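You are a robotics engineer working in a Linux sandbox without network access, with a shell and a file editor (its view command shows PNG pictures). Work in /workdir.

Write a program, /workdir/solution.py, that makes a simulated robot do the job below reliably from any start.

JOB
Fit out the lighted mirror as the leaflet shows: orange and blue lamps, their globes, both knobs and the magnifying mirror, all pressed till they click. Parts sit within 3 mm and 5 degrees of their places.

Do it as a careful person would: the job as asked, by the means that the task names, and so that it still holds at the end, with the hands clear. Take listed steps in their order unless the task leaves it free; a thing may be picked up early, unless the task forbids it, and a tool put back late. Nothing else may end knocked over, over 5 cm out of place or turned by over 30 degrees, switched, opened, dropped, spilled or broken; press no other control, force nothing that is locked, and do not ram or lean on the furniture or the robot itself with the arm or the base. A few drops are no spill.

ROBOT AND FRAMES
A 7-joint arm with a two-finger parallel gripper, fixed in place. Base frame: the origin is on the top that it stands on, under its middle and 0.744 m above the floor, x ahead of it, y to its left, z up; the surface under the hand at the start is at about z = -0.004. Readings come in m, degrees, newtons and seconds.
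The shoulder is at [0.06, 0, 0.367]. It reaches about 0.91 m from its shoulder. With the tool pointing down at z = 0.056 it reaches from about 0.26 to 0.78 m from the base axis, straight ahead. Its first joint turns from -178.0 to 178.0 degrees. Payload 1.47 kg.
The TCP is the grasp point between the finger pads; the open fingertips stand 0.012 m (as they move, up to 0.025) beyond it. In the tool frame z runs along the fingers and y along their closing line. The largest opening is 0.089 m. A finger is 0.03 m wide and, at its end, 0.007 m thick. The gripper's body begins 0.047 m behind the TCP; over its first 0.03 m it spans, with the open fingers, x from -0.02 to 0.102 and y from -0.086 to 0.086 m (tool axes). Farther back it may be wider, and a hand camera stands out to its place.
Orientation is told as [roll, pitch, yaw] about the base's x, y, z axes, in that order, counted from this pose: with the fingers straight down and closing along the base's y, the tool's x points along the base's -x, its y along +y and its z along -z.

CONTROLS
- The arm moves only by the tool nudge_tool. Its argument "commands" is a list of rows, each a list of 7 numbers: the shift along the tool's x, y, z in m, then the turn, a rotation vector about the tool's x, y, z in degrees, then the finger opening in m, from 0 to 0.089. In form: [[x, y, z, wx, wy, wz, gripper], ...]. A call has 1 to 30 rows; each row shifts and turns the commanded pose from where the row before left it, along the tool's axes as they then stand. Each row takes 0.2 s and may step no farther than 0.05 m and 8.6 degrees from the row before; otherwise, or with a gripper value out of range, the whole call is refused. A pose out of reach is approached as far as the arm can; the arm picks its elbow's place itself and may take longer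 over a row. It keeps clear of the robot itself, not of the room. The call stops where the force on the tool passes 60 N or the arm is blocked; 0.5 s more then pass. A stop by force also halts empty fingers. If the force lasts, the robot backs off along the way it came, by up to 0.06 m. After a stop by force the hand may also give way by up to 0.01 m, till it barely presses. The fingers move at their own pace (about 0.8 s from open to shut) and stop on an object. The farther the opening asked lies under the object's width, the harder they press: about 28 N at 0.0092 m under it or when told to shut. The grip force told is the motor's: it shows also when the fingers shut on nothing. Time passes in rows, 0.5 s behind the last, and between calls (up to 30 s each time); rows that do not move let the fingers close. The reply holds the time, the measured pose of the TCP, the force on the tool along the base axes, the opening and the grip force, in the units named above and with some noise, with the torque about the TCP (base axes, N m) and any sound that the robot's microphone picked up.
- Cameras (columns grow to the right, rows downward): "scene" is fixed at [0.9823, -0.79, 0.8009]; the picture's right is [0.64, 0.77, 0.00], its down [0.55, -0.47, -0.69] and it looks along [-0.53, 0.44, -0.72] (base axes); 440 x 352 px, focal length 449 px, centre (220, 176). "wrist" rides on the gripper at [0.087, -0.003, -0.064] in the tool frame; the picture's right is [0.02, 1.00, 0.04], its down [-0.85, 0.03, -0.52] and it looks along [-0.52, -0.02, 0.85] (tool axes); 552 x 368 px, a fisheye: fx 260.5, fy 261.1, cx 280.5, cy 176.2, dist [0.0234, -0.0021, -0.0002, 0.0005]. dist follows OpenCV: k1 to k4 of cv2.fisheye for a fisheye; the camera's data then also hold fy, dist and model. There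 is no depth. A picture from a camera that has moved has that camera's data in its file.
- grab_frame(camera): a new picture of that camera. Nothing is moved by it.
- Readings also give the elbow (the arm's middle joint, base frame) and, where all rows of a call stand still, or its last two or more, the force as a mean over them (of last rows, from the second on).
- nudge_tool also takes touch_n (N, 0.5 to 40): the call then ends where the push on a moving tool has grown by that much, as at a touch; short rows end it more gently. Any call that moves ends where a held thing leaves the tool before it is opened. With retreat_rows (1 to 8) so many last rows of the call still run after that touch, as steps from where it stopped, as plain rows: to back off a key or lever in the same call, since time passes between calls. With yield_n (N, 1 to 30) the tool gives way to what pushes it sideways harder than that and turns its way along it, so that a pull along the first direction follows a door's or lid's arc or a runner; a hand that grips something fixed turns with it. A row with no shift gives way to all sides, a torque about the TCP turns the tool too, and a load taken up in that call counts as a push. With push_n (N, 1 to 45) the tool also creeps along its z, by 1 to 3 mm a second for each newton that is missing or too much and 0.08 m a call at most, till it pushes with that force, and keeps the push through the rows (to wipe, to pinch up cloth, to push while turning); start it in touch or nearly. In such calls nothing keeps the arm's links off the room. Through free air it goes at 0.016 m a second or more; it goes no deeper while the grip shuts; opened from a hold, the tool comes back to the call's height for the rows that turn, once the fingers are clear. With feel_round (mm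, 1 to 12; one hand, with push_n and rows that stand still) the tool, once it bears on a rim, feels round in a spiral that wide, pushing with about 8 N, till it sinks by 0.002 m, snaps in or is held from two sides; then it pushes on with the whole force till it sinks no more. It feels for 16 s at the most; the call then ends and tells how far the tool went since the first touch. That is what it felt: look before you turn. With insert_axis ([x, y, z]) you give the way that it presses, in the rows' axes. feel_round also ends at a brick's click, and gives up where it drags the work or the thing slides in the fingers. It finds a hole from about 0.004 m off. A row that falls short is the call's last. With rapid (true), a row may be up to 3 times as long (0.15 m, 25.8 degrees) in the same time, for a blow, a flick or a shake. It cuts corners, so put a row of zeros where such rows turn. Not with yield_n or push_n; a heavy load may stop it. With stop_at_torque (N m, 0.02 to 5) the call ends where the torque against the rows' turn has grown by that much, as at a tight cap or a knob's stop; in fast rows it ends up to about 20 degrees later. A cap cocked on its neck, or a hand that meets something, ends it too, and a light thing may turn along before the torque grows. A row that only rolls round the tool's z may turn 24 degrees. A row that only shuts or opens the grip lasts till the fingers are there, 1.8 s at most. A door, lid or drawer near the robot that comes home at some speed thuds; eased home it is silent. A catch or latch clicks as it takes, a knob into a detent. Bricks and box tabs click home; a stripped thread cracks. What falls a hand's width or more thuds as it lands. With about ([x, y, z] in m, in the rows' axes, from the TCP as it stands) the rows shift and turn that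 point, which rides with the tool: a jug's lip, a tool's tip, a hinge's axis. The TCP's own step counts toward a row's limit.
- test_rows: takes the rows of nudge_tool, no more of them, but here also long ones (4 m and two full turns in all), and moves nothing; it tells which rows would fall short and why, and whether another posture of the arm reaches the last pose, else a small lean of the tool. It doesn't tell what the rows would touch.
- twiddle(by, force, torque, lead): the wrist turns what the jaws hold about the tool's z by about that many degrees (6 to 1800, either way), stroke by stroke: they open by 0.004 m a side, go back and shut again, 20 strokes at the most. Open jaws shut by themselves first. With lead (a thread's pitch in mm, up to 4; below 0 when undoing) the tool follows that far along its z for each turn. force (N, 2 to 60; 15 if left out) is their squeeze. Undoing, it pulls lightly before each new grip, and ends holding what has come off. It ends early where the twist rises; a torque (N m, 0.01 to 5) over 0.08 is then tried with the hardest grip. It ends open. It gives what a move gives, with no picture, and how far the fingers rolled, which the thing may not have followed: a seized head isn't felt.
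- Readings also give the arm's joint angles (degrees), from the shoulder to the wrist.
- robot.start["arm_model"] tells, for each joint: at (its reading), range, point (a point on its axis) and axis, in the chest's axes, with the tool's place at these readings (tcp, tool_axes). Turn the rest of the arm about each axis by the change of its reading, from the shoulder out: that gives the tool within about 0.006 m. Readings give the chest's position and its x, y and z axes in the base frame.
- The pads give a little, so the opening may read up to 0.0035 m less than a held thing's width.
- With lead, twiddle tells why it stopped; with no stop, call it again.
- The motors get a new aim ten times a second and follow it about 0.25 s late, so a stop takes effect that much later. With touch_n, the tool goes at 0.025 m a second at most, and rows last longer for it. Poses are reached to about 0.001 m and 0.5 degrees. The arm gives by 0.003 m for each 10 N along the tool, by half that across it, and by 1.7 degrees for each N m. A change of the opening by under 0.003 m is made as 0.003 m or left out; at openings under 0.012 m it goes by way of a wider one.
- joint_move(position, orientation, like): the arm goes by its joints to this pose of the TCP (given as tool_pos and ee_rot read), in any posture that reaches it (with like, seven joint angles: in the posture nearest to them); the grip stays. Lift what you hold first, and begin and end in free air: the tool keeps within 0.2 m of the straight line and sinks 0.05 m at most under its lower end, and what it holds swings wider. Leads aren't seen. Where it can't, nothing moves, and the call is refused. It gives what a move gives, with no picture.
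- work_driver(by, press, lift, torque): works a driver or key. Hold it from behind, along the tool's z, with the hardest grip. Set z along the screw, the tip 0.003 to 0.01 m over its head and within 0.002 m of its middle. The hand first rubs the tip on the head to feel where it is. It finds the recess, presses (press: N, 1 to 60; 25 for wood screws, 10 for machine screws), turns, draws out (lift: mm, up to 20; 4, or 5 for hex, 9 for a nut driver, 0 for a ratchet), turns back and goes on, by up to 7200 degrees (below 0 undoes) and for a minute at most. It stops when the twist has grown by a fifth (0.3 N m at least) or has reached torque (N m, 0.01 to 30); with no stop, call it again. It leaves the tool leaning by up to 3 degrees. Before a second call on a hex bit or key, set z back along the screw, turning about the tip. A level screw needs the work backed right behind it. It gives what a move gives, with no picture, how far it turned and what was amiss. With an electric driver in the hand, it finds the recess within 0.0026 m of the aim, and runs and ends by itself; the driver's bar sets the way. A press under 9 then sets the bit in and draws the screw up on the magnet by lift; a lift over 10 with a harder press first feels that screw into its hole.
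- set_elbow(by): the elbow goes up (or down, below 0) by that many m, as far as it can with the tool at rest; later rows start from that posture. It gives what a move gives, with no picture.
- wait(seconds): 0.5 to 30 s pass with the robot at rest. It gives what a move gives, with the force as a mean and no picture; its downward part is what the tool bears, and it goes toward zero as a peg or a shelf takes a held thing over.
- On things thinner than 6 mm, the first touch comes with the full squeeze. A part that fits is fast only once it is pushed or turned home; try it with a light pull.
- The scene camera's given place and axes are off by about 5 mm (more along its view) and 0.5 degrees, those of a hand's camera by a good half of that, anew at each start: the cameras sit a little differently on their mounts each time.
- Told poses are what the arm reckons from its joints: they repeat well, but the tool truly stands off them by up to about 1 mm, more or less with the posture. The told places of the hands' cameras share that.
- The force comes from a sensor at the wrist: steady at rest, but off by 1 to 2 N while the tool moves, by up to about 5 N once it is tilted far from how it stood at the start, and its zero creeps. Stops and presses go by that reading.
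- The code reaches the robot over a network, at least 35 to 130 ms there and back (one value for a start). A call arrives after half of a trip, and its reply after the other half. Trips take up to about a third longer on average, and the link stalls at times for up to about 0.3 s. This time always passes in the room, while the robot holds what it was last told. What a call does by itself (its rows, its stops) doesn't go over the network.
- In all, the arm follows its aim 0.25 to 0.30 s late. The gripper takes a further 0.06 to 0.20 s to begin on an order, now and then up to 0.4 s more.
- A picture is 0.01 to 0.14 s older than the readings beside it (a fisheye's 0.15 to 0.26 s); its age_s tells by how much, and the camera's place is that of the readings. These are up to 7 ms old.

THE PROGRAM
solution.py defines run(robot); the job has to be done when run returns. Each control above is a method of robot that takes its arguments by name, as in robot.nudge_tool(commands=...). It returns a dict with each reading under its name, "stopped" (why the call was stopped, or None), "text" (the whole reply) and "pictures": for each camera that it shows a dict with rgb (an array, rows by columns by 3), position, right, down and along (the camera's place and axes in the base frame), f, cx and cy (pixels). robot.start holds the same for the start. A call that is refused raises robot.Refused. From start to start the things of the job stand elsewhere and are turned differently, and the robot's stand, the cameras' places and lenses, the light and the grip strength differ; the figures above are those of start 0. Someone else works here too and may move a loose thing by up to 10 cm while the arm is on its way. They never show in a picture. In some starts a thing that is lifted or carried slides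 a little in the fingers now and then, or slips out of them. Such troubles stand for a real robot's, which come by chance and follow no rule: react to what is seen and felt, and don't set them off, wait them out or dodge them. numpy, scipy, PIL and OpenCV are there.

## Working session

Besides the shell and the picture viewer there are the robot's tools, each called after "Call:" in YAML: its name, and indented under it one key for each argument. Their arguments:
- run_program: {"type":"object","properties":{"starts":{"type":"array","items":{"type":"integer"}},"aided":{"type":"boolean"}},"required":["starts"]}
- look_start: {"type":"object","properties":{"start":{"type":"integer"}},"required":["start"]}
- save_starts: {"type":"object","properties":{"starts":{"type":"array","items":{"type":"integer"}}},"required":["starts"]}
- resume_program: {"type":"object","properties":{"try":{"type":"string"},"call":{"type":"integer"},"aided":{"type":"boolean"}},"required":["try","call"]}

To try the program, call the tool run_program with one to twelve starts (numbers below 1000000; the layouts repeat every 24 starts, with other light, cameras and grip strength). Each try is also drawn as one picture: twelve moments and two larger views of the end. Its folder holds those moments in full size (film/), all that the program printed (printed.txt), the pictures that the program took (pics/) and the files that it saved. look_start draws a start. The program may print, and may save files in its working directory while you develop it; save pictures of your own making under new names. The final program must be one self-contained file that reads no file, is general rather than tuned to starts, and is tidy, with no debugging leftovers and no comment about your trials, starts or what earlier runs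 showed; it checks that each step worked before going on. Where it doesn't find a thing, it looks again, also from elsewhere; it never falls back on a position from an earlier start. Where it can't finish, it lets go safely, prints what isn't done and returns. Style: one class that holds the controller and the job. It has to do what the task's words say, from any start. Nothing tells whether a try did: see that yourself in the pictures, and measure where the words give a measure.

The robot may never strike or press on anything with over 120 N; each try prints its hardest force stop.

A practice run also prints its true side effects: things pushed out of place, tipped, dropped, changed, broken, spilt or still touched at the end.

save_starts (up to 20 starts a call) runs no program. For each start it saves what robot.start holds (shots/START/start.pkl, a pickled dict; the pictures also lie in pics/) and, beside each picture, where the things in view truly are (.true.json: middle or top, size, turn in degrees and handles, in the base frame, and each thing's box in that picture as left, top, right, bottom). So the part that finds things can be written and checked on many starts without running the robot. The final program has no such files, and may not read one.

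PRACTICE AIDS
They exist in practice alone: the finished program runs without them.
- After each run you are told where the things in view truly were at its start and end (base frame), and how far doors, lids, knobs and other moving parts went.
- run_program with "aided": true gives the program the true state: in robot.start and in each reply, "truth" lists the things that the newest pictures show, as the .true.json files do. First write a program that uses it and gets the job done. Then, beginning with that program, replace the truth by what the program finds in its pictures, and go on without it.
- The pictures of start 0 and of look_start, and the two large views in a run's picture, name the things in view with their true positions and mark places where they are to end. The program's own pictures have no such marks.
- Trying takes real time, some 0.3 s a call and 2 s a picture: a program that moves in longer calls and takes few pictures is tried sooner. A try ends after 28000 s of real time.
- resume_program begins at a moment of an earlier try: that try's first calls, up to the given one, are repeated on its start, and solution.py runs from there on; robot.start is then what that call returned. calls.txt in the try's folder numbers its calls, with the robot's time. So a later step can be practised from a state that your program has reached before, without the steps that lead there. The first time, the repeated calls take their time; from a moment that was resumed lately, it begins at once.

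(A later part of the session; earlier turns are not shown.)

Call:
run_program:
  starts: [67,68,69,72,73,84,85,114]

```text
start 67: the program ran to its end; ended at 2109 s after 1412 calls; force stops 0; side effects: none; picture: runs/049_start67/film.png
truly, at the start (base frame, m): mirror frame middle [0.501, -0.312, 0.025], turned 96.0 degrees; warm lamp middle [0.499, 0.003, 0.014], turned -172.0 degrees; lamp globe middle [0.486, -0.546, 0.028], turned -117.0 degrees; cool lamp middle [0.562, 0.061, 0.007], turned 77.0 degrees; lamp globe middle [0.636, -0.521, 0.028], turned 38.0 degrees; warm lamp middle [0.458, 0.028, 0.007], turned -14.0 degrees; lamp globe middle [0.554, -0.626, 0.028], turned 69.0 degrees; cool lamp middle [0.589, -0.014, 0.014], turned -3.0 degrees; lamp globe middle [0.243, -0.622, 0.02], turned -135.0 degrees; cool lamp middle [0.511, 0.125, 0.007], turned 111.0 degrees; lamp globe middle [0.348, -0.298, 0.028], turned 103.0 degrees; warm lamp middle [0.602, 0.097, 0.007], turned 2.0 degrees; lamp globe middle [0.415, -0.634, 0.028], turned -53.0 degrees; cool lamp middle [0.519, 0.037, 0.007], turned 49.0 degrees; lamp globe middle [0.343, -0.392, 0.028], turned -2.0 degrees; warm lamp middle [0.451, -0.083, 0.014], turned 153.0 degrees
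truly, at the end (base frame, m): mirror frame middle [0.501, -0.313, 0.025], turned 96.0 degrees; warm lamp middle [0.4, -0.217, 0.05], turned -109.0 degrees; lamp globe middle [0.554, -0.413, 0.055], turned -114.0 degrees; cool lamp middle [0.487, -0.42, 0.05], turned 65.0 degrees; lamp globe middle [0.487, -0.42, 0.055], turned 35.0 degrees; warm lamp middle [0.554, -0.413, 0.05], turned 63.0 degrees; lamp globe middle [0.42, -0.426, 0.055], turned 97.0 degrees; cool lamp middle [0.414, -0.357, 0.049], turned 32.0 degrees; lamp globe middle [0.414, -0.357, 0.055], turned -122.0 degrees; cool lamp middle [0.467, -0.21, 0.05], turned 117.0 degrees; lamp globe middle [0.407, -0.286, 0.055], turned 99.0 degrees; warm lamp middle [0.533, -0.204, 0.05], turned -110.0 degrees; lamp globe middle [0.4, -0.217, 0.055], turned -91.0 degrees; cool lamp middle [0.407, -0.286, 0.05], turned -57.0 degrees; lamp globe middle [0.467, -0.21, 0.055], turned 13.0 degrees; warm lamp middle [0.42, -0.426, 0.049], turned 77.0 degrees
Trouble with the globe: the part isn't where it was.
Trouble with the globe: there is no room for the fingers.
Trouble with the globe: there is no room for the fingers.
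All parts are fitted.
calls 1412 secs 3340

start 68: the program ran to its end; ended at 2276 s after 1446 calls; force stops 0; side effects: none; picture: runs/049_start68/film.png
truly, at the start (base frame, m): mirror frame middle [0.468, -0.289, 0.018], turned 92.0 degrees; warm lamp middle [0.517, 0.056, -0.001], turned 33.0 degrees; lamp globe middle [0.603, -0.636, 0.013], turned -166.0 degrees; cool lamp middle [0.447, 0.054, -0.001], turned -67.0 degrees; lamp globe middle [0.589, -0.54, 0.021], turned -21.0 degrees; warm lamp middle [0.589, 0.078, -0.001], turned 105.0 degrees; lamp globe middle [0.397, -0.521, 0.021], turned -76.0 degrees; cool lamp middle [0.445, 0.017, 0.007], turned 82.0 degrees; lamp globe middle [0.543, -0.482, 0.021], turned -137.0 degrees; cool lamp middle [0.448, 0.135, -0.001], turned -2.0 degrees; lamp globe middle [0.495, -0.599, 0.021], turned 132.0 degrees; warm lamp middle [0.563, -0.015, 0.007], turned -117.0 degrees; lamp globe middle [0.302, -0.626, 0.013], turned 5.0 degrees; cool lamp middle [0.504, -0.048, 0.007], turned 157.0 degrees; lamp globe middle [0.384, -0.596, 0.021], turned 44.0 degrees; warm lamp middle [0.564, 0.015, 0.007], turned 179.0 degrees
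truly, at the end (base frame, m): mirror frame middle [0.468, -0.29, 0.018], turned 92.0 degrees; warm lamp middle [0.374, -0.189, 0.042], turned 24.0 degrees; lamp globe middle [0.515, -0.392, 0.047], turned -97.0 degrees; cool lamp middle [0.449, -0.395, 0.042], turned 162.0 degrees; lamp globe middle [0.449, -0.395, 0.047], turned -22.0 degrees; warm lamp middle [0.515, -0.392, 0.042], turned 35.0 degrees; lamp globe middle [0.382, -0.398, 0.047], turned -81.0 degrees; cool lamp middle [0.377, -0.258, 0.042], turned -10.0 degrees; lamp globe middle [0.38, -0.328, 0.047], turned -142.0 degrees; cool lamp middle [0.44, -0.186, 0.042], turned 86.0 degrees; lamp globe middle [0.377, -0.258, 0.047], turned 117.0 degrees; warm lamp middle [0.507, -0.184, 0.042], turned -12.0 degrees; lamp globe middle [0.374, -0.189, 0.047], turned 21.0 degrees; cool lamp middle [0.38, -0.328, 0.042], turned -72.0 degrees; lamp globe middle [0.44, -0.186, 0.047], turned 67.0 degrees; warm lamp middle [0.382, -0.398, 0.042], turned 72.0 degrees
Trouble with the orange lamp: there is no room for the fingers.
Trouble with the blue lamp: the fingers didn't close on the part.
All parts are fitted.
calls 1446 secs 3421

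start 69: the program ran to its end; ended at 2094 s after 1365 calls; force stops 0; side effects: none; picture: runs/049_start69/film.png
truly, at the start (base frame, m): mirror frame middle [0.46, -0.356, 0.019], turned 90.0 degrees; warm lamp middle [0.487, -0.11, 0.008], turned -42.0 degrees; lamp globe middle [0.306, -0.429, 0.022], turned -164.0 degrees; cool lamp middle [0.507, -0.05, 0.008], turned 120.0 degrees; lamp globe middle [0.562, -0.66, 0.022], turned 116.0 degrees; warm lamp middle [0.334, -0.182, 0.008], turned 142.0 degrees; lamp globe middle [0.437, -0.646, 0.022], turned 11.0 degrees; cool lamp middle [0.456, -0.056, 0.008], turned -130.0 degrees; lamp globe middle [0.271, -0.52, 0.022], turned 78.0 degrees; cool lamp middle [0.542, 0.0, 0.001], turned -36.0 degrees; lamp globe middle [0.581, -0.576, 0.022], turned -42.0 degrees; warm lamp middle [0.497, 0.017, 0.0], turned 68.0 degrees; lamp globe middle [0.301, -0.63, 0.022], turned 80.0 degrees; cool lamp middle [0.558, -0.05, 0.008], turned 30.0 degrees; lamp globe middle [0.169, -0.621, 0.014], turned 59.0 degrees; warm lamp middle [0.612, 0.02, 0.0], turned -58.0 degrees
truly, at the end (base frame, m): mirror frame middle [0.46, -0.356, 0.019], turned 90.0 degrees; warm lamp middle [0.369, -0.25, 0.044], turned 57.0 degrees; lamp globe middle [0.503, -0.462, 0.049], turned -154.0 degrees; cool lamp middle [0.369, -0.32, 0.044], turned -11.0 degrees; lamp globe middle [0.436, -0.462, 0.049], turned -174.0 degrees; warm lamp middle [0.368, -0.461, 0.044], turned 33.0 degrees; lamp globe middle [0.368, -0.461, 0.049], turned 8.0 degrees; cool lamp middle [0.369, -0.391, 0.044], turned 71.0 degrees; lamp globe middle [0.369, -0.391, 0.049], turned 92.0 degrees; cool lamp middle [0.436, -0.25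, 0.044], turned -65.0 degrees; lamp globe middle [0.369, -0.32, 0.049], turned -34.0 degrees; warm lamp middle [0.503, -0.462, 0.044], turned 50.0 degrees; lamp globe middle [0.369, -0.25, 0.049], turned 112.0 degrees; cool lamp middle [0.436, -0.462, 0.044], turned -128.0 degrees; lamp globe middle [0.436, -0.25, 0.049], turned 84.0 degrees; lamp globe middle [0.504, -0.25, 0.049], turned 36.0 degrees
Trouble with the orange lamp: the part doesn't go into its seat.
Trouble with the orange lamp: the part isn't in its seat.
All parts are fitted.
calls 1364 secs 3187

start 72: the program ran to its end; ended at 1812 s after 1190 calls; force stops 0; side effects: none; picture: runs/049_start72/film.png
truly, at the start (base frame, m): mirror frame middle [0.489, -0.277, 0.022], turned 97.0 degrees; warm lamp middle [0.4, 0.087, 0.003], turned 162.0 degrees; lamp globe middle [0.641, -0.569, 0.025], turned -23.0 degrees; cool lamp middle [0.348, 0.087, 0.003], turned 11.0 degrees; lamp globe middle [0.642, -0.51, 0.025], turned -94.0 degrees; warm lamp middle [0.481, -0.115, 0.011], turned -13.0 degrees; lamp globe middle [0.348, -0.653, 0.014], turned 179.0 degrees; cool lamp middle [0.387, 0.057, 0.003], turned 116.0 degrees; lamp globe middle [0.398, -0.478, 0.025], turned 18.0 degrees; cool lamp middle [0.509, -0.085, 0.011], turned -15.0 degrees; lamp globe middle [0.228, -0.569, 0.017], turned 171.0 degrees; warm lamp middle [0.572, 0.037, 0.011], turned 173.0 degrees; lamp globe middle [0.483, -0.486, 0.025], turned -150.0 degrees; cool lamp middle [0.457, 0.1, 0.003], turned 141.0 degrees; lamp globe middle [0.327, -0.226, 0.025], turned 118.0 degrees; warm lamp middle [0.403, -0.004, 0.011], turned -24.0 degrees
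truly, at the end (base frame, m): mirror frame middle [0.489, -0.278, 0.022], turned 97.0 degrees; warm lamp middle [0.519, -0.166, 0.047], turned -132.0 degrees; lamp globe middle [0.545, -0.379, 0.052], turned -42.0 degrees; cool lamp middle [0.452, -0.174, 0.047], turned 88.0 degrees; lamp globe middle [0.477, -0.387, 0.052], turned -86.0 degrees; warm lamp middle [0.41, -0.395, 0.047], turned 15.0 degrees; lamp globe middle [0.41, -0.395, 0.052], turned 37.0 degrees; cool lamp middle [0.393, -0.253, 0.047], turned -102.0 degrees; lamp globe middle [0.401, -0.324, 0.052], turned 34.0 degrees; cool lamp middle [0.401, -0.324, 0.047], turned -36.0 degrees; lamp globe middle [0.393, -0.253, 0.052], turned -167.0 degrees; warm lamp middle [0.545, -0.379, 0.047], turned -101.0 degrees; lamp globe middle [0.384, -0.182, 0.052], turned -135.0 degrees; cool lamp middle [0.477, -0.387, 0.047], turned 48.0 degrees; lamp globe middle [0.452, -0.174, 0.052], turned 131.0 degrees; warm lamp middle [0.384, -0.182, 0.047], turned -33.0 degrees
All parts are fitted.
calls 1190 secs 2702

start 73: the program ran to its end; ended at 1854 s after 1181 calls; force stops 0; side effects: none; picture: runs/049_start73/film.png
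truly, at the start (base frame, m): mirror frame middle [0.509, -0.262, 0.024], turned 92.0 degrees; warm lamp middle [0.456, 0.036, 0.012], turned -125.0 degrees; lamp globe middle [0.645, -0.584, 0.027], turned -131.0 degrees; cool lamp middle [0.496, -0.041, 0.012], turned 95.0 degrees; lamp globe middle [0.638, -0.486, 0.027], turned -45.0 degrees; warm lamp middle [0.456, -0.089, 0.012], turned 173.0 degrees; lamp globe middle [0.373, -0.468, 0.027], turned 61.0 degrees; cool lamp middle [0.514, 0.121, 0.004], turned -3.0 degrees; lamp globe middle [0.42, -0.585, 0.027], turned -129.0 degrees; cool lamp middle [0.631, -0.008, 0.012], turned 128.0 degrees; lamp globe middle [0.351, -0.63, 0.019], turned -140.0 degrees; warm lamp middle [0.345, -0.08, 0.012], turned 83.0 degrees; lamp globe middle [0.352, -0.221, 0.027], turned 117.0 degrees; cool lamp middle [0.559, 0.065, 0.012], turned 36.0 degrees; lamp globe middle [0.35, -0.372, 0.027], turned 3.0 degrees; warm lamp middle [0.563, 0.023, 0.012], turned 42.0 degrees
truly, at the end (base frame, m): mirror frame middle [0.509, -0.262, 0.024], turned 92.0 degrees; warm lamp middle [0.55, -0.152, 0.049], turned -103.0 degrees; lamp globe middle [0.557, -0.37, 0.055], turned -62.0 degrees; cool lamp middle [0.416, -0.302, 0.049], turned -56.0 degrees; lamp globe middle [0.488, -0.372, 0.055], turned -60.0 degrees; warm lamp middle [0.418, -0.374, 0.049], turned 33.0 degrees; lamp globe middle [0.418, -0.374, 0.055], turned 68.0 degrees; cool lamp middle [0.48, -0.154, 0.049], turned 83.0 degrees; lamp globe middle [0.416, -0.302, 0.055], turned -119.0 degrees; cool lamp middle [0.413, -0.229, 0.049], turned 12.0 degrees; lamp globe middle [0.413, -0.229, 0.055], turned -99.0 degrees; warm lamp middle [0.411, -0.156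, 0.049], turned -12.0 degrees; lamp globe middle [0.411, -0.156, 0.055], turned 125.0 degrees; cool lamp middle [0.488, -0.372, 0.049], turned 87.0 degrees; lamp globe middle [0.48, -0.154, 0.055], turned 33.0 degrees; warm lamp middle [0.557, -0.37, 0.049], turned 87.0 degrees
Trouble with the magnifier: the part has left the fingers.
All parts are fitted.
calls 1181 secs 2825

start 84: the program ran to its end; ended at 2228 s after 1405 calls; force stops 0; side effects: none; picture: runs/049_start84/film.png
truly, at the start (base frame, m): mirror frame middle [0.389, -0.436, 0.02], turned 79.0 degrees; warm lamp middle [0.534, -0.136, 0.009], turned 16.0 degrees; lamp globe middle [0.506, -0.674, 0.023], turned -122.0 degrees; cool lamp middle [0.391, -0.101, 0.009], turned 100.0 degrees; lamp globe middle [0.421, -0.636, 0.023], turned -5.0 degrees; warm lamp middle [0.26, -0.115, 0.009], turned 119.0 degrees; lamp globe middle [0.276, -0.586, 0.023], turned 133.0 degrees; cool lamp middle [0.522, -0.066, 0.004], turned 49.0 degrees; lamp globe middle [0.229, -0.398, 0.023], turned -88.0 degrees; cool lamp middle [0.313, 0.0, 0.001], turned 54.0 degrees; lamp globe middle [0.312, -0.734, 0.023], turned 135.0 degrees; warm lamp middle [0.348, -0.113, 0.009], turned 70.0 degrees; lamp globe middle [0.354, -0.646, 0.023], turned -166.0 degrees; cool lamp middle [0.261, -0.032, 0.001], turned -76.0 degrees; lamp globe middle [0.163, -0.743, 0.011], turned 26.0 degrees; warm lamp middle [0.486, -0.153, 0.009], turned 128.0 degrees
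truly, at the end (base frame, m): mirror frame middle [0.39, -0.436, 0.02], turned 78.0 degrees; warm lamp middle [0.412, -0.551, 0.045], turned 37.0 degrees; lamp globe middle [0.412, -0.551, 0.05], turned -157.0 degrees; cool lamp middle [0.291, -0.453, 0.045], turned 12.0 degrees; lamp globe middle [0.344, -0.537, 0.05], turned -33.0 degrees; warm lamp middle [0.455, -0.339, 0.045], turned -132.0 degrees; lamp globe middle [0.277, -0.523, 0.05], turned 114.0 degrees; cool lamp middle [0.388, -0.325, 0.045], turned 63.0 degrees; lamp globe middle [0.291, -0.453, 0.05], turned -94.0 degrees; cool lamp middle [0.344, -0.537, 0.045], turned 123.0 degrees; lamp globe middle [0.306, -0.381, 0.05], turned 143.0 degrees; warm lamp middle [0.32, -0.311, 0.045], turned 46.0 degrees; lamp globe middle [0.32, -0.311, 0.05], turned -155.0 degrees; cool lamp middle [0.306, -0.381, 0.045], turned -58.0 degrees; lamp globe middle [0.388, -0.325, 0.05], turned 109.0 degrees; warm lamp middle [0.277, -0.523, 0.045], turned 41.0 degrees
Trouble with the blue lamp: the fingers didn't close on the part.
All parts are fitted.
calls 1405 secs 3502

start 85: the program ran to its end; ended at 2102 s after 1378 calls; force stops 0; side effects: none; picture: runs/049_start85/film.png
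truly, at the start (base frame, m): mirror frame middle [0.493, -0.305, 0.02], turned 107.0 degrees; warm lamp middle [0.584, -0.086, 0.009], turned -17.0 degrees; lamp globe middle [0.615, -0.598, 0.022], turned -42.0 degrees; cool lamp middle [0.464, 0.033, 0.002], turned 17.0 degrees; lamp globe middle [0.628, -0.478, 0.022], turned -88.0 degrees; warm lamp middle [0.509, -0.012, 0.009], turned 141.0 degrees; lamp globe middle [0.538, -0.618, 0.022], turned -66.0 degrees; cool lamp middle [0.564, 0.064, 0.002], turned 21.0 degrees; lamp globe middle [0.298, -0.429, 0.015], turned -96.0 degrees; cool lamp middle [0.569, 0.132, 0.002], turned 92.0 degrees; lamp globe middle [0.27, -0.572, 0.015], turned -99.0 degrees; warm lamp middle [0.629, -0.064, 0.009], turned 145.0 degrees; lamp globe middle [0.429, -0.518, 0.022], turned -171.0 degrees; cool lamp middle [0.396, -0.045, 0.009], turned 72.0 degrees; lamp globe middle [0.373, -0.653, 0.012], turned 29.0 degrees; warm lamp middle [0.459, -0.058, 0.009], turned 103.0 degrees
truly, at the end (base frame, m): mirror frame middle [0.493, -0.306, 0.02], turned 108.0 degrees; warm lamp middle [0.439, -0.43, 0.043], turned 21.0 degrees; lamp globe middle [0.564, -0.391, 0.049], turned -111.0 degrees; cool lamp middle [0.398, -0.299, 0.043], turned 44.0 degrees; lamp globe middle [0.501, -0.41, 0.049], turned -121.0 degrees; warm lamp middle [0.502, -0.195, 0.043], turned -108.0 degrees; lamp globe middle [0.439, -0.43, 0.049], turned -125.0 degrees; cool lamp middle [0.501, -0.41, 0.043], turned 66.0 degrees; lamp globe middle [0.419, -0.365, 0.049], turned -67.0 degrees; cool lamp middle [0.44, -0.215, 0.043], turned -123.0 degrees; lamp globe middle [0.398, -0.299, 0.049], turned -78.0 degrees; warm lamp middle [0.564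, -0.391, 0.043], turned 49.0 degrees; lamp globe middle [0.378, -0.234, 0.049], turned -147.0 degrees; cool lamp middle [0.419, -0.365, 0.043], turned 48.0 degrees; lamp globe middle [0.44, -0.215, 0.049], turned 37.0 degrees; warm lamp middle [0.377, -0.235, 0.043], turned 33.0 degrees
Trouble with the blue lamp: the fingers didn't close on the part.
Trouble with the red knob: the part has left the fingers.
All parts are fitted.
calls 1378 secs 3196

start 114: the program ran to its end; ended at 2966 s after 1818 calls; force stops 0; side effects: none; picture: runs/049_start114/film.png
truly, at the start (base frame, m): mirror frame middle [0.474, -0.294, 0.016], turned 98.0 degrees; warm lamp middle [0.616, -0.065, 0.005], turned -124.0 degrees; lamp globe middle [0.539, -0.617, 0.019], turned 94.0 degrees; cool lamp middle [0.536, -0.038, 0.005], turned -92.0 degrees; lamp globe middle [0.602, -0.538, 0.019], turned 168.0 degrees; warm lamp middle [0.411, 0.092, -0.003], turned -168.0 degrees; lamp globe middle [0.262, -0.609, 0.011], turned 110.0 degrees; cool lamp middle [0.332, -0.096, 0.005], turned 94.0 degrees; lamp globe middle [0.311, -0.294, 0.019], turned 73.0 degrees; cool lamp middle [0.561, 0.096, -0.003], turned -83.0 degrees; lamp globe middle [0.43, -0.591, 0.019], turned -32.0 degrees; warm lamp middle [0.473, 0.048, -0.003], turned -70.0 degrees; lamp globe middle [0.493, -0.49, 0.019], turned -52.0 degrees; cool lamp middle [0.622, 0.056, -0.003], turned -80.0 degrees; lamp globe middle [0.351, -0.645, 0.008], turned -174.0 degrees; warm lamp middle [0.358, 0.049, -0.003], turned 35.0 degrees
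truly, at the end (base frame, m): mirror frame middle [0.474, -0.295, 0.016], turned 99.0 degrees; warm lamp middle [0.4, -0.413, 0.04], turned 57.0 degrees; lamp globe middle [0.533, -0.393, 0.046], turned 105.0 degrees; cool lamp middle [0.379, -0.274, 0.04], turned -103.0 degrees; lamp globe middle [0.467, -0.403, 0.046], turned 154.0 degrees; lamp globe middle [0.262, -0.609, 0.011], turned 110.0 degrees; cool lamp middle [0.39, -0.344, 0.04], turned 8.0 degrees; lamp globe middle [0.39, -0.344, 0.046], turned 82.0 degrees; lamp globe middle [0.379, -0.274, 0.046], turned -8.0 degrees; warm lamp middle [0.369, -0.205, 0.04], turned -57.0 degrees; lamp globe middle [0.369, -0.205, 0.046], turned -36.0 degrees; cool lamp middle [0.467, -0.403, 0.04], turned 71.0 degrees; lamp globe middle [0.418, -0.499, 0.015], turned -90.0 degrees; warm lamp middle [0.533, -0.393, 0.04], turned -62.0 degrees; lamp globe middle [0.501, -0.184, 0.046], turned 91.0 degrees; dimmer knob middle [0.467, 0.117, -0.002], turned -95.0 degrees
Trouble with the globe: no clear pose is in reach.
Trouble with the globe: the part isn't in its seat.
Trouble with the globe: no clear pose is in reach.
Trouble with the globe: the part isn't in its seat.
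Trouble with the globe: no clear pose is in reach.
Trouble with the globe: the part isn't in its seat.
Trouble with the globe: no clear pose is in reach.
Trouble with the globe: the part isn't in its seat.
Trouble with the globe: no clear pose is in reach.
Trouble with the globe: the part isn't in its seat.
Trouble with the globe: no clear pose is in reach.
Trouble with the globe: the part isn't in its seat.
Trouble with the globe: the part doesn't go into its seat.
Trouble with the globe: the part isn't in its seat.
Trouble with the globe: the part doesn't go into its seat.
Stopped: the globe couldn't be fitted. Not fitted: globe, globe, red knob, black knob, magnifier.
calls 1818 secs 4465
```

```bash
cd /workdir && wc -l src/*.py && cat src/f_job.py
```

```text
  143 src/a_head.py
  131 src/b_see.py
  112 src/c_frame.py
  137 src/d_parts.py
  115 src/e_arm.py
  590 src/f_job.py
 1228 total


class Fitter:
    """The controller and the job. A step that goes wrong raises RuntimeError and is tried anew."""

    def __init__(self, robot):
        self.robot, self.arm = robot, arm_model(robot.start)
        self.opening, self.held, self.entered, self.clicked = WIDE_OPEN, None, None, False
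        self.leeway, self.lenience = 0, 0
        self.mount, self.frame, self.mat, self.table = np.zeros(6), None, None, 0.3
        self.cloud, self.parts, self.done, self.misses = np.empty((0, 3)), [], [], []
        self.note(robot.start)
        self.lost_at, self.free_force = self.pos, self.force

    # ---- Moving

    def note(self, reply):
        """Take in the readings of a reply."""
        self.pos, self.joints, self.force = (np.array(reply[key]) for key in ("tool_pos", "joint angles", "ft_force"))
        self.rot = Rotation.from_euler("xyz", reply["ee_rot"], degrees=True).as_matrix() @ FINGERS_DOWN
        self.gap = reply["finger_gap"]
        self.stopped = reply["stopped"] or ("leant" in reply["text"] and "it touches something")
        self.clicked |= any(sound in str(reply.get("heard")) for sound in ("snap", "click"))
        if self.held and self.gap < 4 * MM:
            self.held, self.lost_at = None, self.pos
            raise RuntimeError("the part has left the fingers")

    def nudge(self, shift, rot=None, pace=0.03, **options):
        """Shift the tool in a straight line while it turns to rot; tells whether it was stopped."""
        twist = Rotation.from_matrix(np.eye(3) if rot is None else self.rot.T @ rot).as_rotvec(degrees=True)
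        count = min(30, int(max(norm(shift) / pace, norm(twist) / 6)) + 1)
        rows = [[*shift @ self.rot @ turn(twist, i / count) / count, *twist / count, self.opening]
                for i in range(count)]
        self.note(self.robot.nudge_tool(commands=np.array(rows).tolist(), **options))
        return bool(self.stopped)

    def grip(self, opening):
        self.opening = opening
        self.nudge(np.zeros(3))

    def lower(self, pos, rot, slow):
        """Go down to pos, the last of the way slowly, till the tool touches something; tells whether it did."""
        return (self.nudge(pos + slow * UP - self.pos, rot, 4 * MM, touch_n=4)
                or self.nudge(pos - self.pos, rot, MM, touch_n=3))

    def swing(self, start, end):
        """Move by the joints from one posture to the next; tells whether the tool got there.

        If that is refused, the same way is gone by halves, and the shortest stretches by a straight shift."""
        (pos,), (rot,), _, _ = forward(self.arm, end[None])
        if norm(pos - self.pos) < 2 * MM and abs(end - self.joints).max() < 3:
            return True
        try:
            angles = Rotation.from_matrix(rot @ FINGERS_DOWN).as_euler("xyz", degrees=True)
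            self.note(self.robot.joint_move(position=pos.tolist(), orientation=angles.tolist(), like=end.tolist()))
        except self.robot.Refused:
            if abs(end - start).max() > 12:
                return self.swing(start, (start + end) / 2) and self.swing((start + end) / 2, end)
            self.nudge(pos - self.pos, rot, 0.02)
        if self.stopped:
            raise RuntimeError(f"the arm was stopped: {self.stopped}")
        return norm(pos - self.pos) < 0.01

    def travel(self, goal):
        """Go to a planned pose's hover by the lowest clear way; tells whether the arm got there.

        The hand rises and sinks straight, or else at a slant where there is no room for that."""
        obstacles, routes = self.obstacles(), []
        seeds = np.linspace(self.joints, goal.joints, int(abs(goal.joints - self.joints).max() / 50) + 2)
        arc, rots = forward(self.arm, seeds)[:2]
        for kept, lift, way in product((slice(None), slice(1, None), slice(-1)), (0, 0.02, 0.04, 0.07, 0.12, 0.2, 0.3),
                                       (np.linspace(arc[0], arc[-1], len(arc)), arc)):
            raised = np.maximum(way, [-9, -9, min(arc[0, 2], arc[-1, 2]) + lift])
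            stops = inverse(self.arm, raised, rots, seeds)[0].clip(seeds - 50, seeds + 50)
            route = np.vstack([self.joints, stops[kept], goal.joints])
            path = np.concatenate(np.linspace(route[:-1], route[1:], 16, axis=1))
            room = self.room_along(path, obstacles)
            needed = np.minimum(*(room[end] - 2 * MM + abs(path - path[end]).max(1) * MM / 2 for end in (0, -1)))
            routes.append(((room - needed.clip(max=12 * MM)).min(), room.min() - needed.min(), lift, route))
            if routes[-1][0] >= 0:
                break
        _, spare, _, route = max(routes, key=lambda option: option[0] - option[2] / 50)
        return spare > -8 * MM and all(map(self.swing, route, route[1:]))

    # ---- Knowing what is where

    def seat(self, seat, height):
        """A point given in mm in the frame's axes, in the base frame."""
        return self.frame.pos + self.frame.rot @ [*seat, height] * self.frame.scale * MM

    def standing(self, kind, seat, foot):
        """A part as it stands when it is home in its seat."""
        return Record(kind=kind, middle=self.seat(seat, foot + SIZES[kind][0] / 2), axis=UP)

    def fixtures(self):
        """The sockets, pins and fitted parts on the frame, and the holder rings on the mat."""
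        if not self.mat:
            return []
        steps = [("socket", seat, 0) for seat in WARM + COOL] + [("pin", seat, 0) for seat in (DIMMER, TONE, SWIVEL)]
        rings = self.mat.pos + np.c_[HOLDERS, np.full(8, 6)] @ self.mat.rot.T * self.frame.scale * MM
        return ([self.standing(*step) for step in steps + self.done]
                + [Record(kind="holder", middle=middle, axis=UP) for middle in rings])

    def shell(self, parts):
        return cKDTree(np.concatenate([surface(part, self.frame.scale) for part in parts]))

    def ground(self, points, margin=0):
        """The height of the table, mat, frame or robot's pedestal under points; the margin is in mm."""
        height = np.full(points.shape[:-1], self.table)
        for slab, box in ((self.mat, MAT), (self.frame, BORDER)) if self.mat else ():
            height[within((points - slab.pos) @ slab.rot / (self.frame.scale * MM), box, margin)] = slab.pos[2]
        return np.where(within(points / MM, PEDESTAL), np.maximum(height, PEDESTAL_TOP), height)

    def support(self, point, margin):
        """The height that a loose part over this point rests on: the top of a socket, or else the ground."""
        top = min((self.seat(seat, SIZES["socket"][0]) for seat in WARM + COOL), key=lambda top: norm(top - point))
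        return top[2] if norm(level(top - point)) < (9 + margin) * MM else self.ground(point, margin)

    def grounded(self, points):
        return level(points) + self.ground(points)[..., None] * UP

    def obstacles(self, without=None):
        """Rows of point and radius that cover everything that stands on the ground."""
        balls = [(*self.arm.points[0, :2], z, 0.075) for z in np.arange(0.1, 0.45, 0.04)]
        balls += [(*POST, z, 0.07) for z in np.arange(0.1, 0.8, 0.04)]
        balls += [(x * MM, y * MM, PEDESTAL_TOP - 0.015, 0.01) for x, y in perimeter(PEDESTAL)]
        under = np.concatenate([self.cloud - depth * UP for depth in np.arange(0, 0.3, 0.03)])
        under = under[under[:, 2] > self.table + 0.01]
        shells = [surface(part, self.frame.scale) for part in self.fixtures() + self.parts if part is not without]
        if self.mat:
            shells.append(np.array([self.seat(xy, 0) for xy in perimeter(BORDER)]))
        return np.vstack([balls, np.c_[under, 0.003 + 0.07 * (under[:, 2] - self.table)],
                          *(np.c_[shell, np.zeros(len(shell))] for shell in shells)])

    def hand_room(self, pose, obstacles):
        """The hand's clearance in a pose; the pads may graze the ground."""
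        middles, halves = hand_boxes(pose.gap)
        points = pose.pos + (middles[:, None] + halves[:, None] * LATTICE) @ pose.rot.T
        heights = (points[..., 2] - (self.ground(points, 1.5) + self.ground(points, 4)) / 2).min(1)
        return min(heights[:2].min() + 3.5 * MM, heights[2:].min(), hand_distance(pose, obstacles))

    def arm_room(self, joints, obstacles):
        """The clearance of the wrist and forearm in each of these postures; being rough, it counts for a third."""
        tcp, rot, points, axes = forward(self.arm, joints)
        wrist, across = points[:, 5], 0.045 * axes[:, 5]
        middles = np.r_[[tcp - 0.19 * rot[:, :, 2], tcp - 0.245 * rot[:, :, 2], wrist - across, wrist + across],
                        np.linspace(wrist, points[:, 3], 6)]
        apart, nearest = cKDTree(obstacles[:, :3]).query(middles)
        room = np.minimum(apart - obstacles[nearest, 3], middles[..., 2] - self.ground(middles, 30))
        room = (room.T - [0.045, 0.05, 0.05, 0.05, 0.07, 0.07, 0.085, 0.1, 0.1, 0.09]).min(1)
        return np.minimum(room, room / 3)

    def room_along(self, joints, obstacles):
        """The clearance of the arm, the hand and what it holds in each of these postures."""
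        room, tree = self.arm_room(joints, obstacles), cKDTree(obstacles[:, :3])
        load = surface(self.held, self.frame.scale) if self.held else np.zeros((1, 3))
        for i, (pos, rot) in enumerate(zip(*forward(self.arm, joints)[:2])):
            points = pos + load @ rot.T
            room[i] = min(room[i], self.hand_room(Record(pos=pos, rot=rot, gap=round(self.gap, 3)), obstacles),
                          tree.query(points, distance_upper_bound=0.02)[0].min(),
                          (points[:, 2] - self.ground(points)).min())
        return room

    def rank(self, poses, obstacles, enough, least, hover=HOVER):
        """The poses that are in reach and have the least clearance or more, best first."""
        poses = [Record(**vars(pose), room=self.hand_room(pose, obstacles)) for pose in poses]
        poses = [pose for pose in poses if pose.room >= least]
        if not poses:
            return []
        pos, rot = np.array([pose.pos for pose in poses]), np.array([pose.rot for pose in poses])
        joints, reached = postures(self.arm, pos, rot)
        above, also = inverse(self.arm, pos + hover * UP, rot, joints)
        for pose, posture, room in zip(poses, above, np.where(reached & also, self.arm_room(joints, obstacles), -1)):
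            pose.joints, pose.room = posture, min(pose.room, room)
            pose.cost += 4 * max(0, 1 - pose.room / enough) + abs(pose.joints - self.joints).sum() / 500
            pose.cost += (pose.joints[[2, 4, 6]] / [60, 120, 200]) ** 4 @ np.ones(3)
            pose.cost += 3 * sum(norm(pose.pos - miss.pos) < 0.015 and np.trace(pose.rot.T @ miss.rot) > 2.85
                                 for miss in self.misses)
        return sorted((pose for pose in poses if pose.room >= least), key=lambda pose: pose.cost)

    def approach(self, poses):
        """Travel to the first of these ranked poses that the arm can get to, and give it."""
        for pose in poses[:4]:
            if self.travel(pose):
                self.free_force = self.force
                return pose
            self.misses.append(pose)
        raise RuntimeError("no clear pose is in reach")

    # ---- Looking

    def shoot(self):
        """A shot of the wrist camera, taken once the arm is at rest."""
        self.note(self.robot.wait(seconds=0.5))
        picture = self.robot.grab_frame(camera="wrist")["pictures"]["wrist"]
        return remount(make_shot(picture, self.pos, self.rot, round(self.gap, 3)), self.mount)

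    def look_at(self, point, distance, shifts, yaws=range(0, 360, 30), pitch=5):
        """Shots of a point from above: one, and one more after each level shift along the tool's x and y."""
        if not self.held and self.opening < WIDE_OPEN:
            self.grip(WIDE_OPEN)
        ways, obstacles = np.cumsum([(0, 0, 0)] + [(*shift, 0) for shift in shifts], 0), self.obstacles()
        poses = []
        for yaw, lean, farther in product(yaws, (0, 12, -12, 25, -25, 38), (1, 1.3, 1.7)):
            rot = tool(yaw, pitch + lean)
            middle = point - rot @ (CAMERA + distance * farther * GAZE)
            stops = middle + (ways - ways.mean(0)) @ tool(yaw, 0).T
            if all(self.hand_room(Record(pos=pos, rot=rot, gap=WIDE_OPEN), obstacles) > 0.012 for pos in stops[1:]):
                poses.append(Record(pos=stops[0], rot=rot, gap=WIDE_OPEN, stops=stops,
                                    cost=abs(lean) / 15 + 5 * farther))
        pose = self.approach(self.rank(poses, obstacles, 0.02, 0.012, hover=0))
        shots = [self.shoot()]
        for stop in pose.stops[1:]:
            self.nudge(stop - self.pos)
            shots.append(self.shoot())
        return shots

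    def fit_frame(self, shots, pos, rot, shift=6):
        """The frame as the shots show it near a guess, or None."""
        pos, rot, score = fit(shots, lambda eye: frame_edges(eye, self.done), pos, rot, self.frame.scale,
                              motions([shift * EX, shift * EY], [shift / 3 * UP]))
        return Record(pos=pos, rot=rot, scale=self.frame.scale) if score > 0.55 else None

    def check_frame(self):
        """Measure the frame's place anew, from farther off first if it has moved."""
        for distance in (0.28, 0.4, 0.28, 0.55, 0.28):
            shots = self.look_at(self.frame.pos, distance, [])
            seen = (self.fit_frame(shots, self.frame.pos, self.frame.rot)
                    or self.fit_frame(shots, *match_frame(shots[0], self.frame.pos[2])[:2]))
            self.frame = seen or self.frame
            if seen and distance < 0.3:
                return
        raise RuntimeError("the mirror frame isn't to be seen")

    def map_room(self, triples):
        """Keep the highest point in each small column of whatever else stands about; on the mat, it must show twice."""
        self.table = self.frame.pos[2] - (THICKNESS + MAT_THICKNESS) * self.frame.scale * MM
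        sightings = [raised_points(triple, self.table) for triple in triples]
        points = np.concatenate(sightings)
        points = points[~within(points / MM, PEDESTAL, 15) & (points[:, 2] > self.table + 0.015)]
        points = points[~within((points - self.frame.pos) @ self.frame.rot / MM, BORDER, 15)]
        twice = sum(cKDTree(seen).query(points, distance_upper_bound=0.02)[0] < 0.02 for seen in sightings) > 1
        points = points[(self.ground(points, 15) == self.table) | (twice & (points[:, 2] > self.table + 0.06))]
        points = points[np.argsort(-points[:, 2])]
        points = points[np.unique(points[:, :2] // 0.012, axis=0, return_index=True)[1]]
        self.cloud = points[cKDTree(points).query_ball_point(points, 0.035, return_length=True) > 3]

    def scan(self, shots, point, radius):
        """Renew what is known of the loose parts within a radius of a point."""
< truncated lines 258-312 >
... self.scan(sum(triples[3:], []), self.seat((0, 50), 0), 0.55)

    def search(self, point, pitch=5):
        with suppress(RuntimeError):
            self.scan(self.look_at(self.grounded(point), 0.27, AROUND, pitch=pitch), point, 0.2)

    def inspect(self, part):
        """A part as measured from close by and the shots of it, or None if no view shows it."""
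        for pitch in np.roll(PITCHES, -self.failures(part)):
            with suppress(RuntimeError):
                shots = self.look_at(part.middle, 0.175, AROUND, pitch=pitch)
                self.parts = [other for other in self.parts if other is not part] + [part]
                for seen in self.scan(shots, part.middle, 0.11):
                    if seen.kind == part.kind and norm(seen.middle - part.middle) < 0.02:
                        return seen, shots
        self.lost_at = part.middle
        self.search(part.middle)
        return None

    def locate(self, kind):
        """Inspect the next part of a kind. The table is searched if need be, ever more leniently."""
        places = sorted((self.seat(place, 0) for place in EVERYWHERE), key=lambda place: norm(place - self.lost_at))
        checked = []
        for (sweep, pitch), place in product(enumerate(PITCHES), places):
            while parts := [part for part in self.wanted(kind)
                            if sum(norm(part.middle - spot) < 0.015 for spot in checked) <= sweep + 1]:
                part = min(parts, key=lambda part: self.failures(part) + norm(part.middle - self.frame.pos))
                checked.append(part.middle)
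                if sighting := self.inspect(part):
                    return sighting
            self.lenience = max(self.lenience, 0.045 * sweep)
            self.search(place, pitch)
        raise LookupError(f"no {kind} is to be found")

    def failures(self, part):
        """How many grasps of a part have failed where it lies now."""
        return sum(norm(level(miss.pos + 0.02 * miss.rot[:, 2] - part.middle)) < 0.025 for miss in self.misses)

    # ---- Handling

    def plan_grasps(self, part, least):
        obstacles = self.obstacles(without=part)
        obstacles = obstacles[norm(level(obstacles[:, :3] - part.middle)) < 0.4]
        return self.rank(grasps(part, self.frame.scale, self.ground(part.middle)), obstacles, 4 * MM, least)

    def plan_insertion(self, held, step, obstacles, least):
        """Ranked poses that put a held part into its seat, with room for the fingers both shut and opened."""
        poses = [pose for pose in placings(held, self.standing(*step).middle + 1.3 * MM * UP, UP)
                 if self.hand_room(Record(pos=pose.pos + 2 * MM * UP, rot=pose.rot, gap=held.width), obstacles) > least]
        return self.rank(poses, obstacles, 6 * MM, least)

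    def direct(self, poses, step, least):
        """The best of these grasps with which the part can go straight to its seat, as a list."""
        obstacles = self.obstacles()
        for pose in poses:
            if pose.cost < 7 and fit_to_set(pose.held) and self.plan_insertion(pose.held, step, obstacles, least):
                return [pose]
        return []

    def take(self, pos, rot, held):
        """Go down to a part, pinch it and lift it; tells whether it came."""
        opening = self.opening
        self.lower(pos, rot, 6 * MM)
        if norm(self.pos - pos) > 3 * MM:
            raise RuntimeError("the fingers didn't get down to the part")
        self.grip(0)
        if not 0.8 * held.width - MM < self.gap < held.width + 4 * MM:
            self.grip(opening)
            raise RuntimeError("the fingers didn't close on the part")
        self.held = held
        held.middle = held.middle + (pos - self.pos) @ self.rot * [1, 0, 1]
        if not self.lift():
            self.release(opening)
        return bool(self.held)

    def lift(self):
        """Lift the held part unless it holds fast; tells whether it came."""
        weight = min(self.force[2], self.free_force[2])
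        self.nudge(12 * MM * UP, pace=3 * MM)
        if self.force[2] < weight - 3:
            self.nudge(-11 * MM * UP, pace=2 * MM)
            return False
        self.nudge((HOVER - 12 * MM) * UP, pace=0.015)
        return True

    def pick(self, step):
        """Take up a part for the step; tells whether it is held so that it can go straight to its seat."""
        part, shots = self.locate(step[0])
        poses = self.plan_grasps(part, (1 - 2 * self.failures(part)) * MM)
        direct = self.direct(poses, step, MM) or self.direct(poses, step, min(MM, 3 * MM - self.leeway))
        poses.sort(key=lambda pose: pose.cost + 6 * pose.held.axis[2])
        self.misses.append((direct + poses + [Record(pos=part.middle, rot=np.eye(3))])[0])
        if not poses:
            raise RuntimeError("there is no room for the fingers")
        self.grip(self.misses[-1].gap)
        pose = self.approach(self.misses[-1:])
        shot, scale = self.shoot(), self.frame.scale
        across = axes_along(unit(part.middle - shot.pos)).T[:2]
        seen = fit_part([shot], part.kind, part.middle, part.axis, scale, 1.5 * across)
        if seen.score < 0.35 or norm(seen.middle - part.middle) > 4 * MM:
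            raise RuntimeError("the part isn't where it was")
        seen = fit_part(shots + [shot], part.kind, part.middle, part.axis, scale, [EX, EY])
        if not self.take(pose.pos + level(seen.middle - part.middle), pose.rot, pose.held):
            raise RuntimeError("the part doesn't come loose")
        self.misses.pop()
        self.parts = [other for other in self.parts if other is not part]
        return bool(direct) and fit_to_set(self.held)

    def release(self, gap):
        """Let go of the held part and rise off it; gives where it was left."""
        part, self.held = in_room(self.held, self.pos, self.rot), None
        self.grip(gap)
        self.nudge(HOVER * UP, pace=0.015)
        return part

    def lay_down(self, step):
        """Put the held part on a free spot, turned so that it can be taken straight to its seat from there."""
        obstacles, kind = self.obstacles(), self.held.kind
        spots = self.grounded(plane(self.mat.pos, 0.4, 0.025).reshape(-1, 3))
        spots = spots[(self.ground(spots, 35) == self.mat.pos[2]) & (self.ground(spots, -30) == self.mat.pos[2])]
        free = cKDTree(obstacles[:, :2]).query(spots[:, :2])[0]
        merit = free.clip(0, 0.06) - 0.04 * norm(spots - self.pos) - 0.3 * (abs(norm(spots) - 0.53) - 0.12).clip(0)
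        rests = [] if "lamp" in kind else [(UP, 0), (UP, 7 * MM)]
        rests += [(turn(UP, yaw) @ turn(EY, tilt) @ UP, drop) for (tilt, drop), yaw in product(
            ((44 if kind == "magnifier" else 90, 0), (95, 7 * MM), (115, 0)), range(0, 360, 30))]
        rests.append((FINGERS_DOWN @ self.held.axis, 7 * MM))
        choices = []
        for spot, (axis, drop) in product(spots[np.argsort(-merit)[:24:4]], rests):
            part = Record(kind=kind, middle=spot + rest_height(kind, axis, self.frame.scale) * UP, axis=axis)
            poses = self.rank(placings(self.held, part.middle + drop * UP, axis), obstacles, 4 * MM, MM)
            choices += poses[:1]
            if poses and self.direct([pose for pose in self.plan_grasps(part, 3 * MM) if pose.cost < 3.5], step, MM):
                choices = poses[:1] + choices
                break
        pose = self.approach(choices)
        self.lower(pose.pos - 2 * MM * UP, pose.rot, 10 * MM)
        if self.pos[2] > pose.pos[2] + 8 * MM:
            self.cloud = np.vstack([self.cloud, self.grounded(self.pos) + 0.03 * UP])
            raise RuntimeError("something lies where the part was to be put down")
        self.parts.append(self.release(pose.gap))

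    def hover_over(self, step):
        """Bring the held part over its seat, making sure that the frame is still there; gives the pose."""
        pose = self.approach(self.plan_insertion(self.held, step, self.obstacles(), -MM - self.leeway))
        seen = self.fit_frame([self.shoot()], self.frame.pos, self.frame.rot, 2)
        if seen and norm(seen.pos - self.frame.pos) < 3 * MM:
            return pose
        self.check_frame()
        return self.approach(self.plan_insertion(self.held, step, self.obstacles(), -MM - self.leeway))

    def set_in(self, step):
        """Lower the held part into its seat, dabbing about for the hole; gives how far it then is from home."""
        (_, seat, foot), rot = step, self.hover_over(step).rot
        home = self.standing(*step).middle - rot @ self.held.middle
        rim = (SIZES["socket" if seat in WARM + COOL else "pin"][0] - foot) * self.frame.scale * MM
        places = plane(home, 4.5 * MM, 0.3 * MM).reshape(-1, 3)
        # The odds of each place of the hole, for each rise of its rim and width of its bevel, in mm.
        rises, bevels = np.array(list(product(np.linspace(-2, 2, 11), (0, 1.2, 2)))).T[..., None]
        odds = np.exp(-(norm(places - home) / MM + abs(rises)) / 1.2)
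        self.entered, self.clicked = step, False
        for _ in range(24):
            aim = places[odds.sum(0).argmax()]
            if not self.lower(aim + (rim - 2.5 * MM) * UP, rot, 7 * MM) or self.pos[2] < home[2] + rim - 1.5 * MM:
                self.nudge((home[2] - 6 * MM - self.pos[2]) * UP, pace=1.2 * MM, touch_n=10)
            proud = self.pos[2] - home[2]
            if proud < -3 * MM and not (self.stopped or self.clicked):
                self.entered = None
                raise RuntimeError("the part gives way in the fingers")
            if proud < 0.55 * rim or self.clicked:
                return proud
            off = norm(level(places - self.pos)) / MM
            misfit = (proud - rim) / MM - rises + 1.6 * (bevels - off).clip(0)
            odds = odds * (0.02 + (off / 0.7).clip(0, 1) ** 4) / (1 + 4 * misfit ** 2)
            self.nudge(max(2 * MM, rim + 3 * MM - proud) * UP)
        raise RuntimeError("the part doesn't go into its seat")

    def find_catch(self, steps):
        """Set the held part into that of these seats where its catch bears, which shows in its standing higher."""
        heights, step = {}, steps[0]
        while True:
            again, heights[step] = step in heights, self.set_in(step)
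            untried = [other for other in steps if other not in heights]
            best = untried[0] if untried and np.ptp([*heights.values()]) < 0.8 * MM else max(heights, key=heights.get)
            if self.clicked or again or best == step or not self.lift():
                return
            step = best

    def feel_top(self, top, doubt):
        """Feel for a point from above with the shut fingers; gives how much higher than that they ended."""
        self.grip(0)
        poses = [Record(pos=top + fingertip(0) * UP, rot=tool(yaw, 0), gap=0, cost=0) for yaw in range(0, 360, 15)]
        pose = self.approach(self.rank(poses, self.obstacles(), 0.01, -0.01))
        self.lower(pose.pos - doubt * UP, pose.rot, 2 * doubt)
        return self.pos[2] - pose.pos[2]

    def press(self):
        """Press on what is under the fingers, ever harder, till it clicks, and ease off along the same way.

        The way is slanted to make up for the arm's give, which would else drag the frame sideways."""
        zero, back, way = self.force, UP + unit(level(self.pos)) / 2, np.zeros(3)
        for _ in range(16):
            push = self.force - zero
            if self.clicked or push[2] > 48:
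                break
            shift = level(push) / 4000 - min(4 * MM, (51 - push[2]) / 2500) * back
            way += shift
            self.nudge(shift, pace=1.5 * MM)
        self.nudge(-way, pace=4 * MM)

    def secure(self):
        """Press home the part that was left in a seat, or else take it out again; tells whether it is fast."""
        part = self.standing(*self.entered)
        proud = self.feel_top(part.middle + SIZES[part.kind][0] / 2 * self.frame.scale * MM * UP, 5 * MM)
        if proud < -2 * MM:
            self.entered = None
            raise RuntimeError("the part isn't in its seat")
        if proud < 5 * MM:
            self.press()
        self.nudge(0.03 * UP)
        if self.clicked:
            return True
        part.middle[2] += proud
        pose = self.approach(self.plan_grasps(part, -MM - self.leeway))
        self.grip(pose.gap)
        return not self.take(pose.pos, pose.rot, pose.held) and proud < MM

    def fasten(self, steps):
        """Click the held part into one of these seats."""
        while steps and self.held:
            self.find_catch(steps)
            self.release(self.held.width + 9 * MM)
            if self.secure():
                return
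            steps = [step for step in steps if step != self.entered]
        raise RuntimeError("the part doesn't click")

    def recover(self, step):
        """After something went wrong: put down what the hand holds, or else see what lies under the hand."""
        for _ in range(3):
            with suppress(RuntimeError):
                self.nudge(max(0.01, self.frame.pos[2] + 0.1 - self.pos[2]) * UP, pace=0.015)
                if self.held:
                    self.lay_down(step)
                else:
                    self.search(self.pos)
                return

    def fit_next(self):
        """Fit the next part of the leaflet and give its step; a globe may go on any of the lamps."""
        steps = [step for step in STEPS if step not in self.done]
        kind, self.lenience, self.entered = steps[0][0], 0, None
        steps = [step for step in steps if step[0] == "globe"] if kind == "globe" else steps[:1]
        for attempt in range(16):
            self.leeway = attempt * MM
            try:
                self.check_frame()
                if self.entered and not self.held and self.secure():
                    return self.entered
                if self.held or self.pick(steps[0]):
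                    self.fasten(steps)
                    return self.entered
                self.lay_down(steps[0])
            except RuntimeError as trouble:
                print(f"Trouble with the {kind}: {trouble}.")
                self.recover(steps[0])
        raise RuntimeError(f"the {kind} couldn't be fitted")

    def run(self):
        try:
            with suppress(RuntimeError):
                self.survey()
            if not self.mat:
                self.survey()
            for _ in STEPS:
                self.done.append(self.fit_next())
            print("All parts are fitted.")
        except (RuntimeError, LookupError, self.robot.Refused) as trouble:
            print(f"Stopped: {trouble}. Not fitted: {', '.join(step[0] for step in STEPS if step not in self.done)}.")
        if self.held:
            with suppress(RuntimeError):
                self.lower(self.grounded(self.pos), None, 0.03)
                self.release(self.gap + 0.01)
        self.nudge(HOVER * UP)


def run(robot):
    Fitter(robot).run()
```

```bash
cd /workdir && cat seg.sh mk.sh ed.py && ls runs | tail -20 && wc -l runs/049_start114/log.txt && cat runs/049_start114/printed.txt | tail -40
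```

```text
#!/bin/bash
# seg.sh RUN FROM TO [all] : log between calls, without the noise
awk -v a=$2 -v b=$3 '$1>=a && $1<=b' /workdir/runs/$1/log.txt | if [ -n "$4" ]; then grep -v " shot [0-9]*$\|< approach\|< look_at"; else grep -v " shot [0-9]*$\|< approach\|< look_at\| \. joint\| \. nudge"; fi | sed -E 's/^ *([0-9]+) +[0-9]+ +/\1 /; s/ +/ /g' | cut -c1-150
#!/bin/bash
# mk.sh [extra python appended]  -> dev build with logging
cd /workdir; cat src/*.py hook.py > solution.py; echo "$1" >> solution.py; python3 -m py_compile solution.py
def sub(f,a,b):
    f='/workdir/src/'+dict(a='a_head',b='b_see',c='c_frame',d='d_parts',e='e_arm',f='f_job')[f]+'.py' if len(f)==1 else f
    s=open(f).read(); assert s.count(a)==1,(f,a,s.count(a)); open(f,'w').write(s.replace(a,b))
046_start2
046_start5
047_start18
047_start2
048_start55
048_start56
048_start57
048_start58
048_start59
048_start62
048_start63
048_start65
049_start114
049_start67
049_start68
049_start69
049_start72
049_start73
049_start84
049_start85
2963 runs/049_start114/log.txt
Trouble with the globe: no clear pose is in reach.
Trouble with the globe: the part isn't in its seat.
Trouble with the globe: no clear pose is in reach.
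Trouble with the globe: the part isn't in its seat.
Trouble with the globe: no clear pose is in reach.
Trouble with the globe: the part isn't in its seat.
Trouble with the globe: no clear pose is in reach.
Trouble with the globe: the part isn't in its seat.
Trouble with the globe: no clear pose is in reach.
Trouble with the globe: the part isn't in its seat.
Trouble with the globe: no clear pose is in reach.
Trouble with the globe: the part isn't in its seat.
Trouble with the globe: the part doesn't go into its seat.
Trouble with the globe: the part isn't in its seat.
Trouble with the globe: the part doesn't go into its seat.
Stopped: the globe couldn't be fitted. Not fitted: globe, globe, red knob, black knob, magnifier.
calls 1818 secs 4465
```

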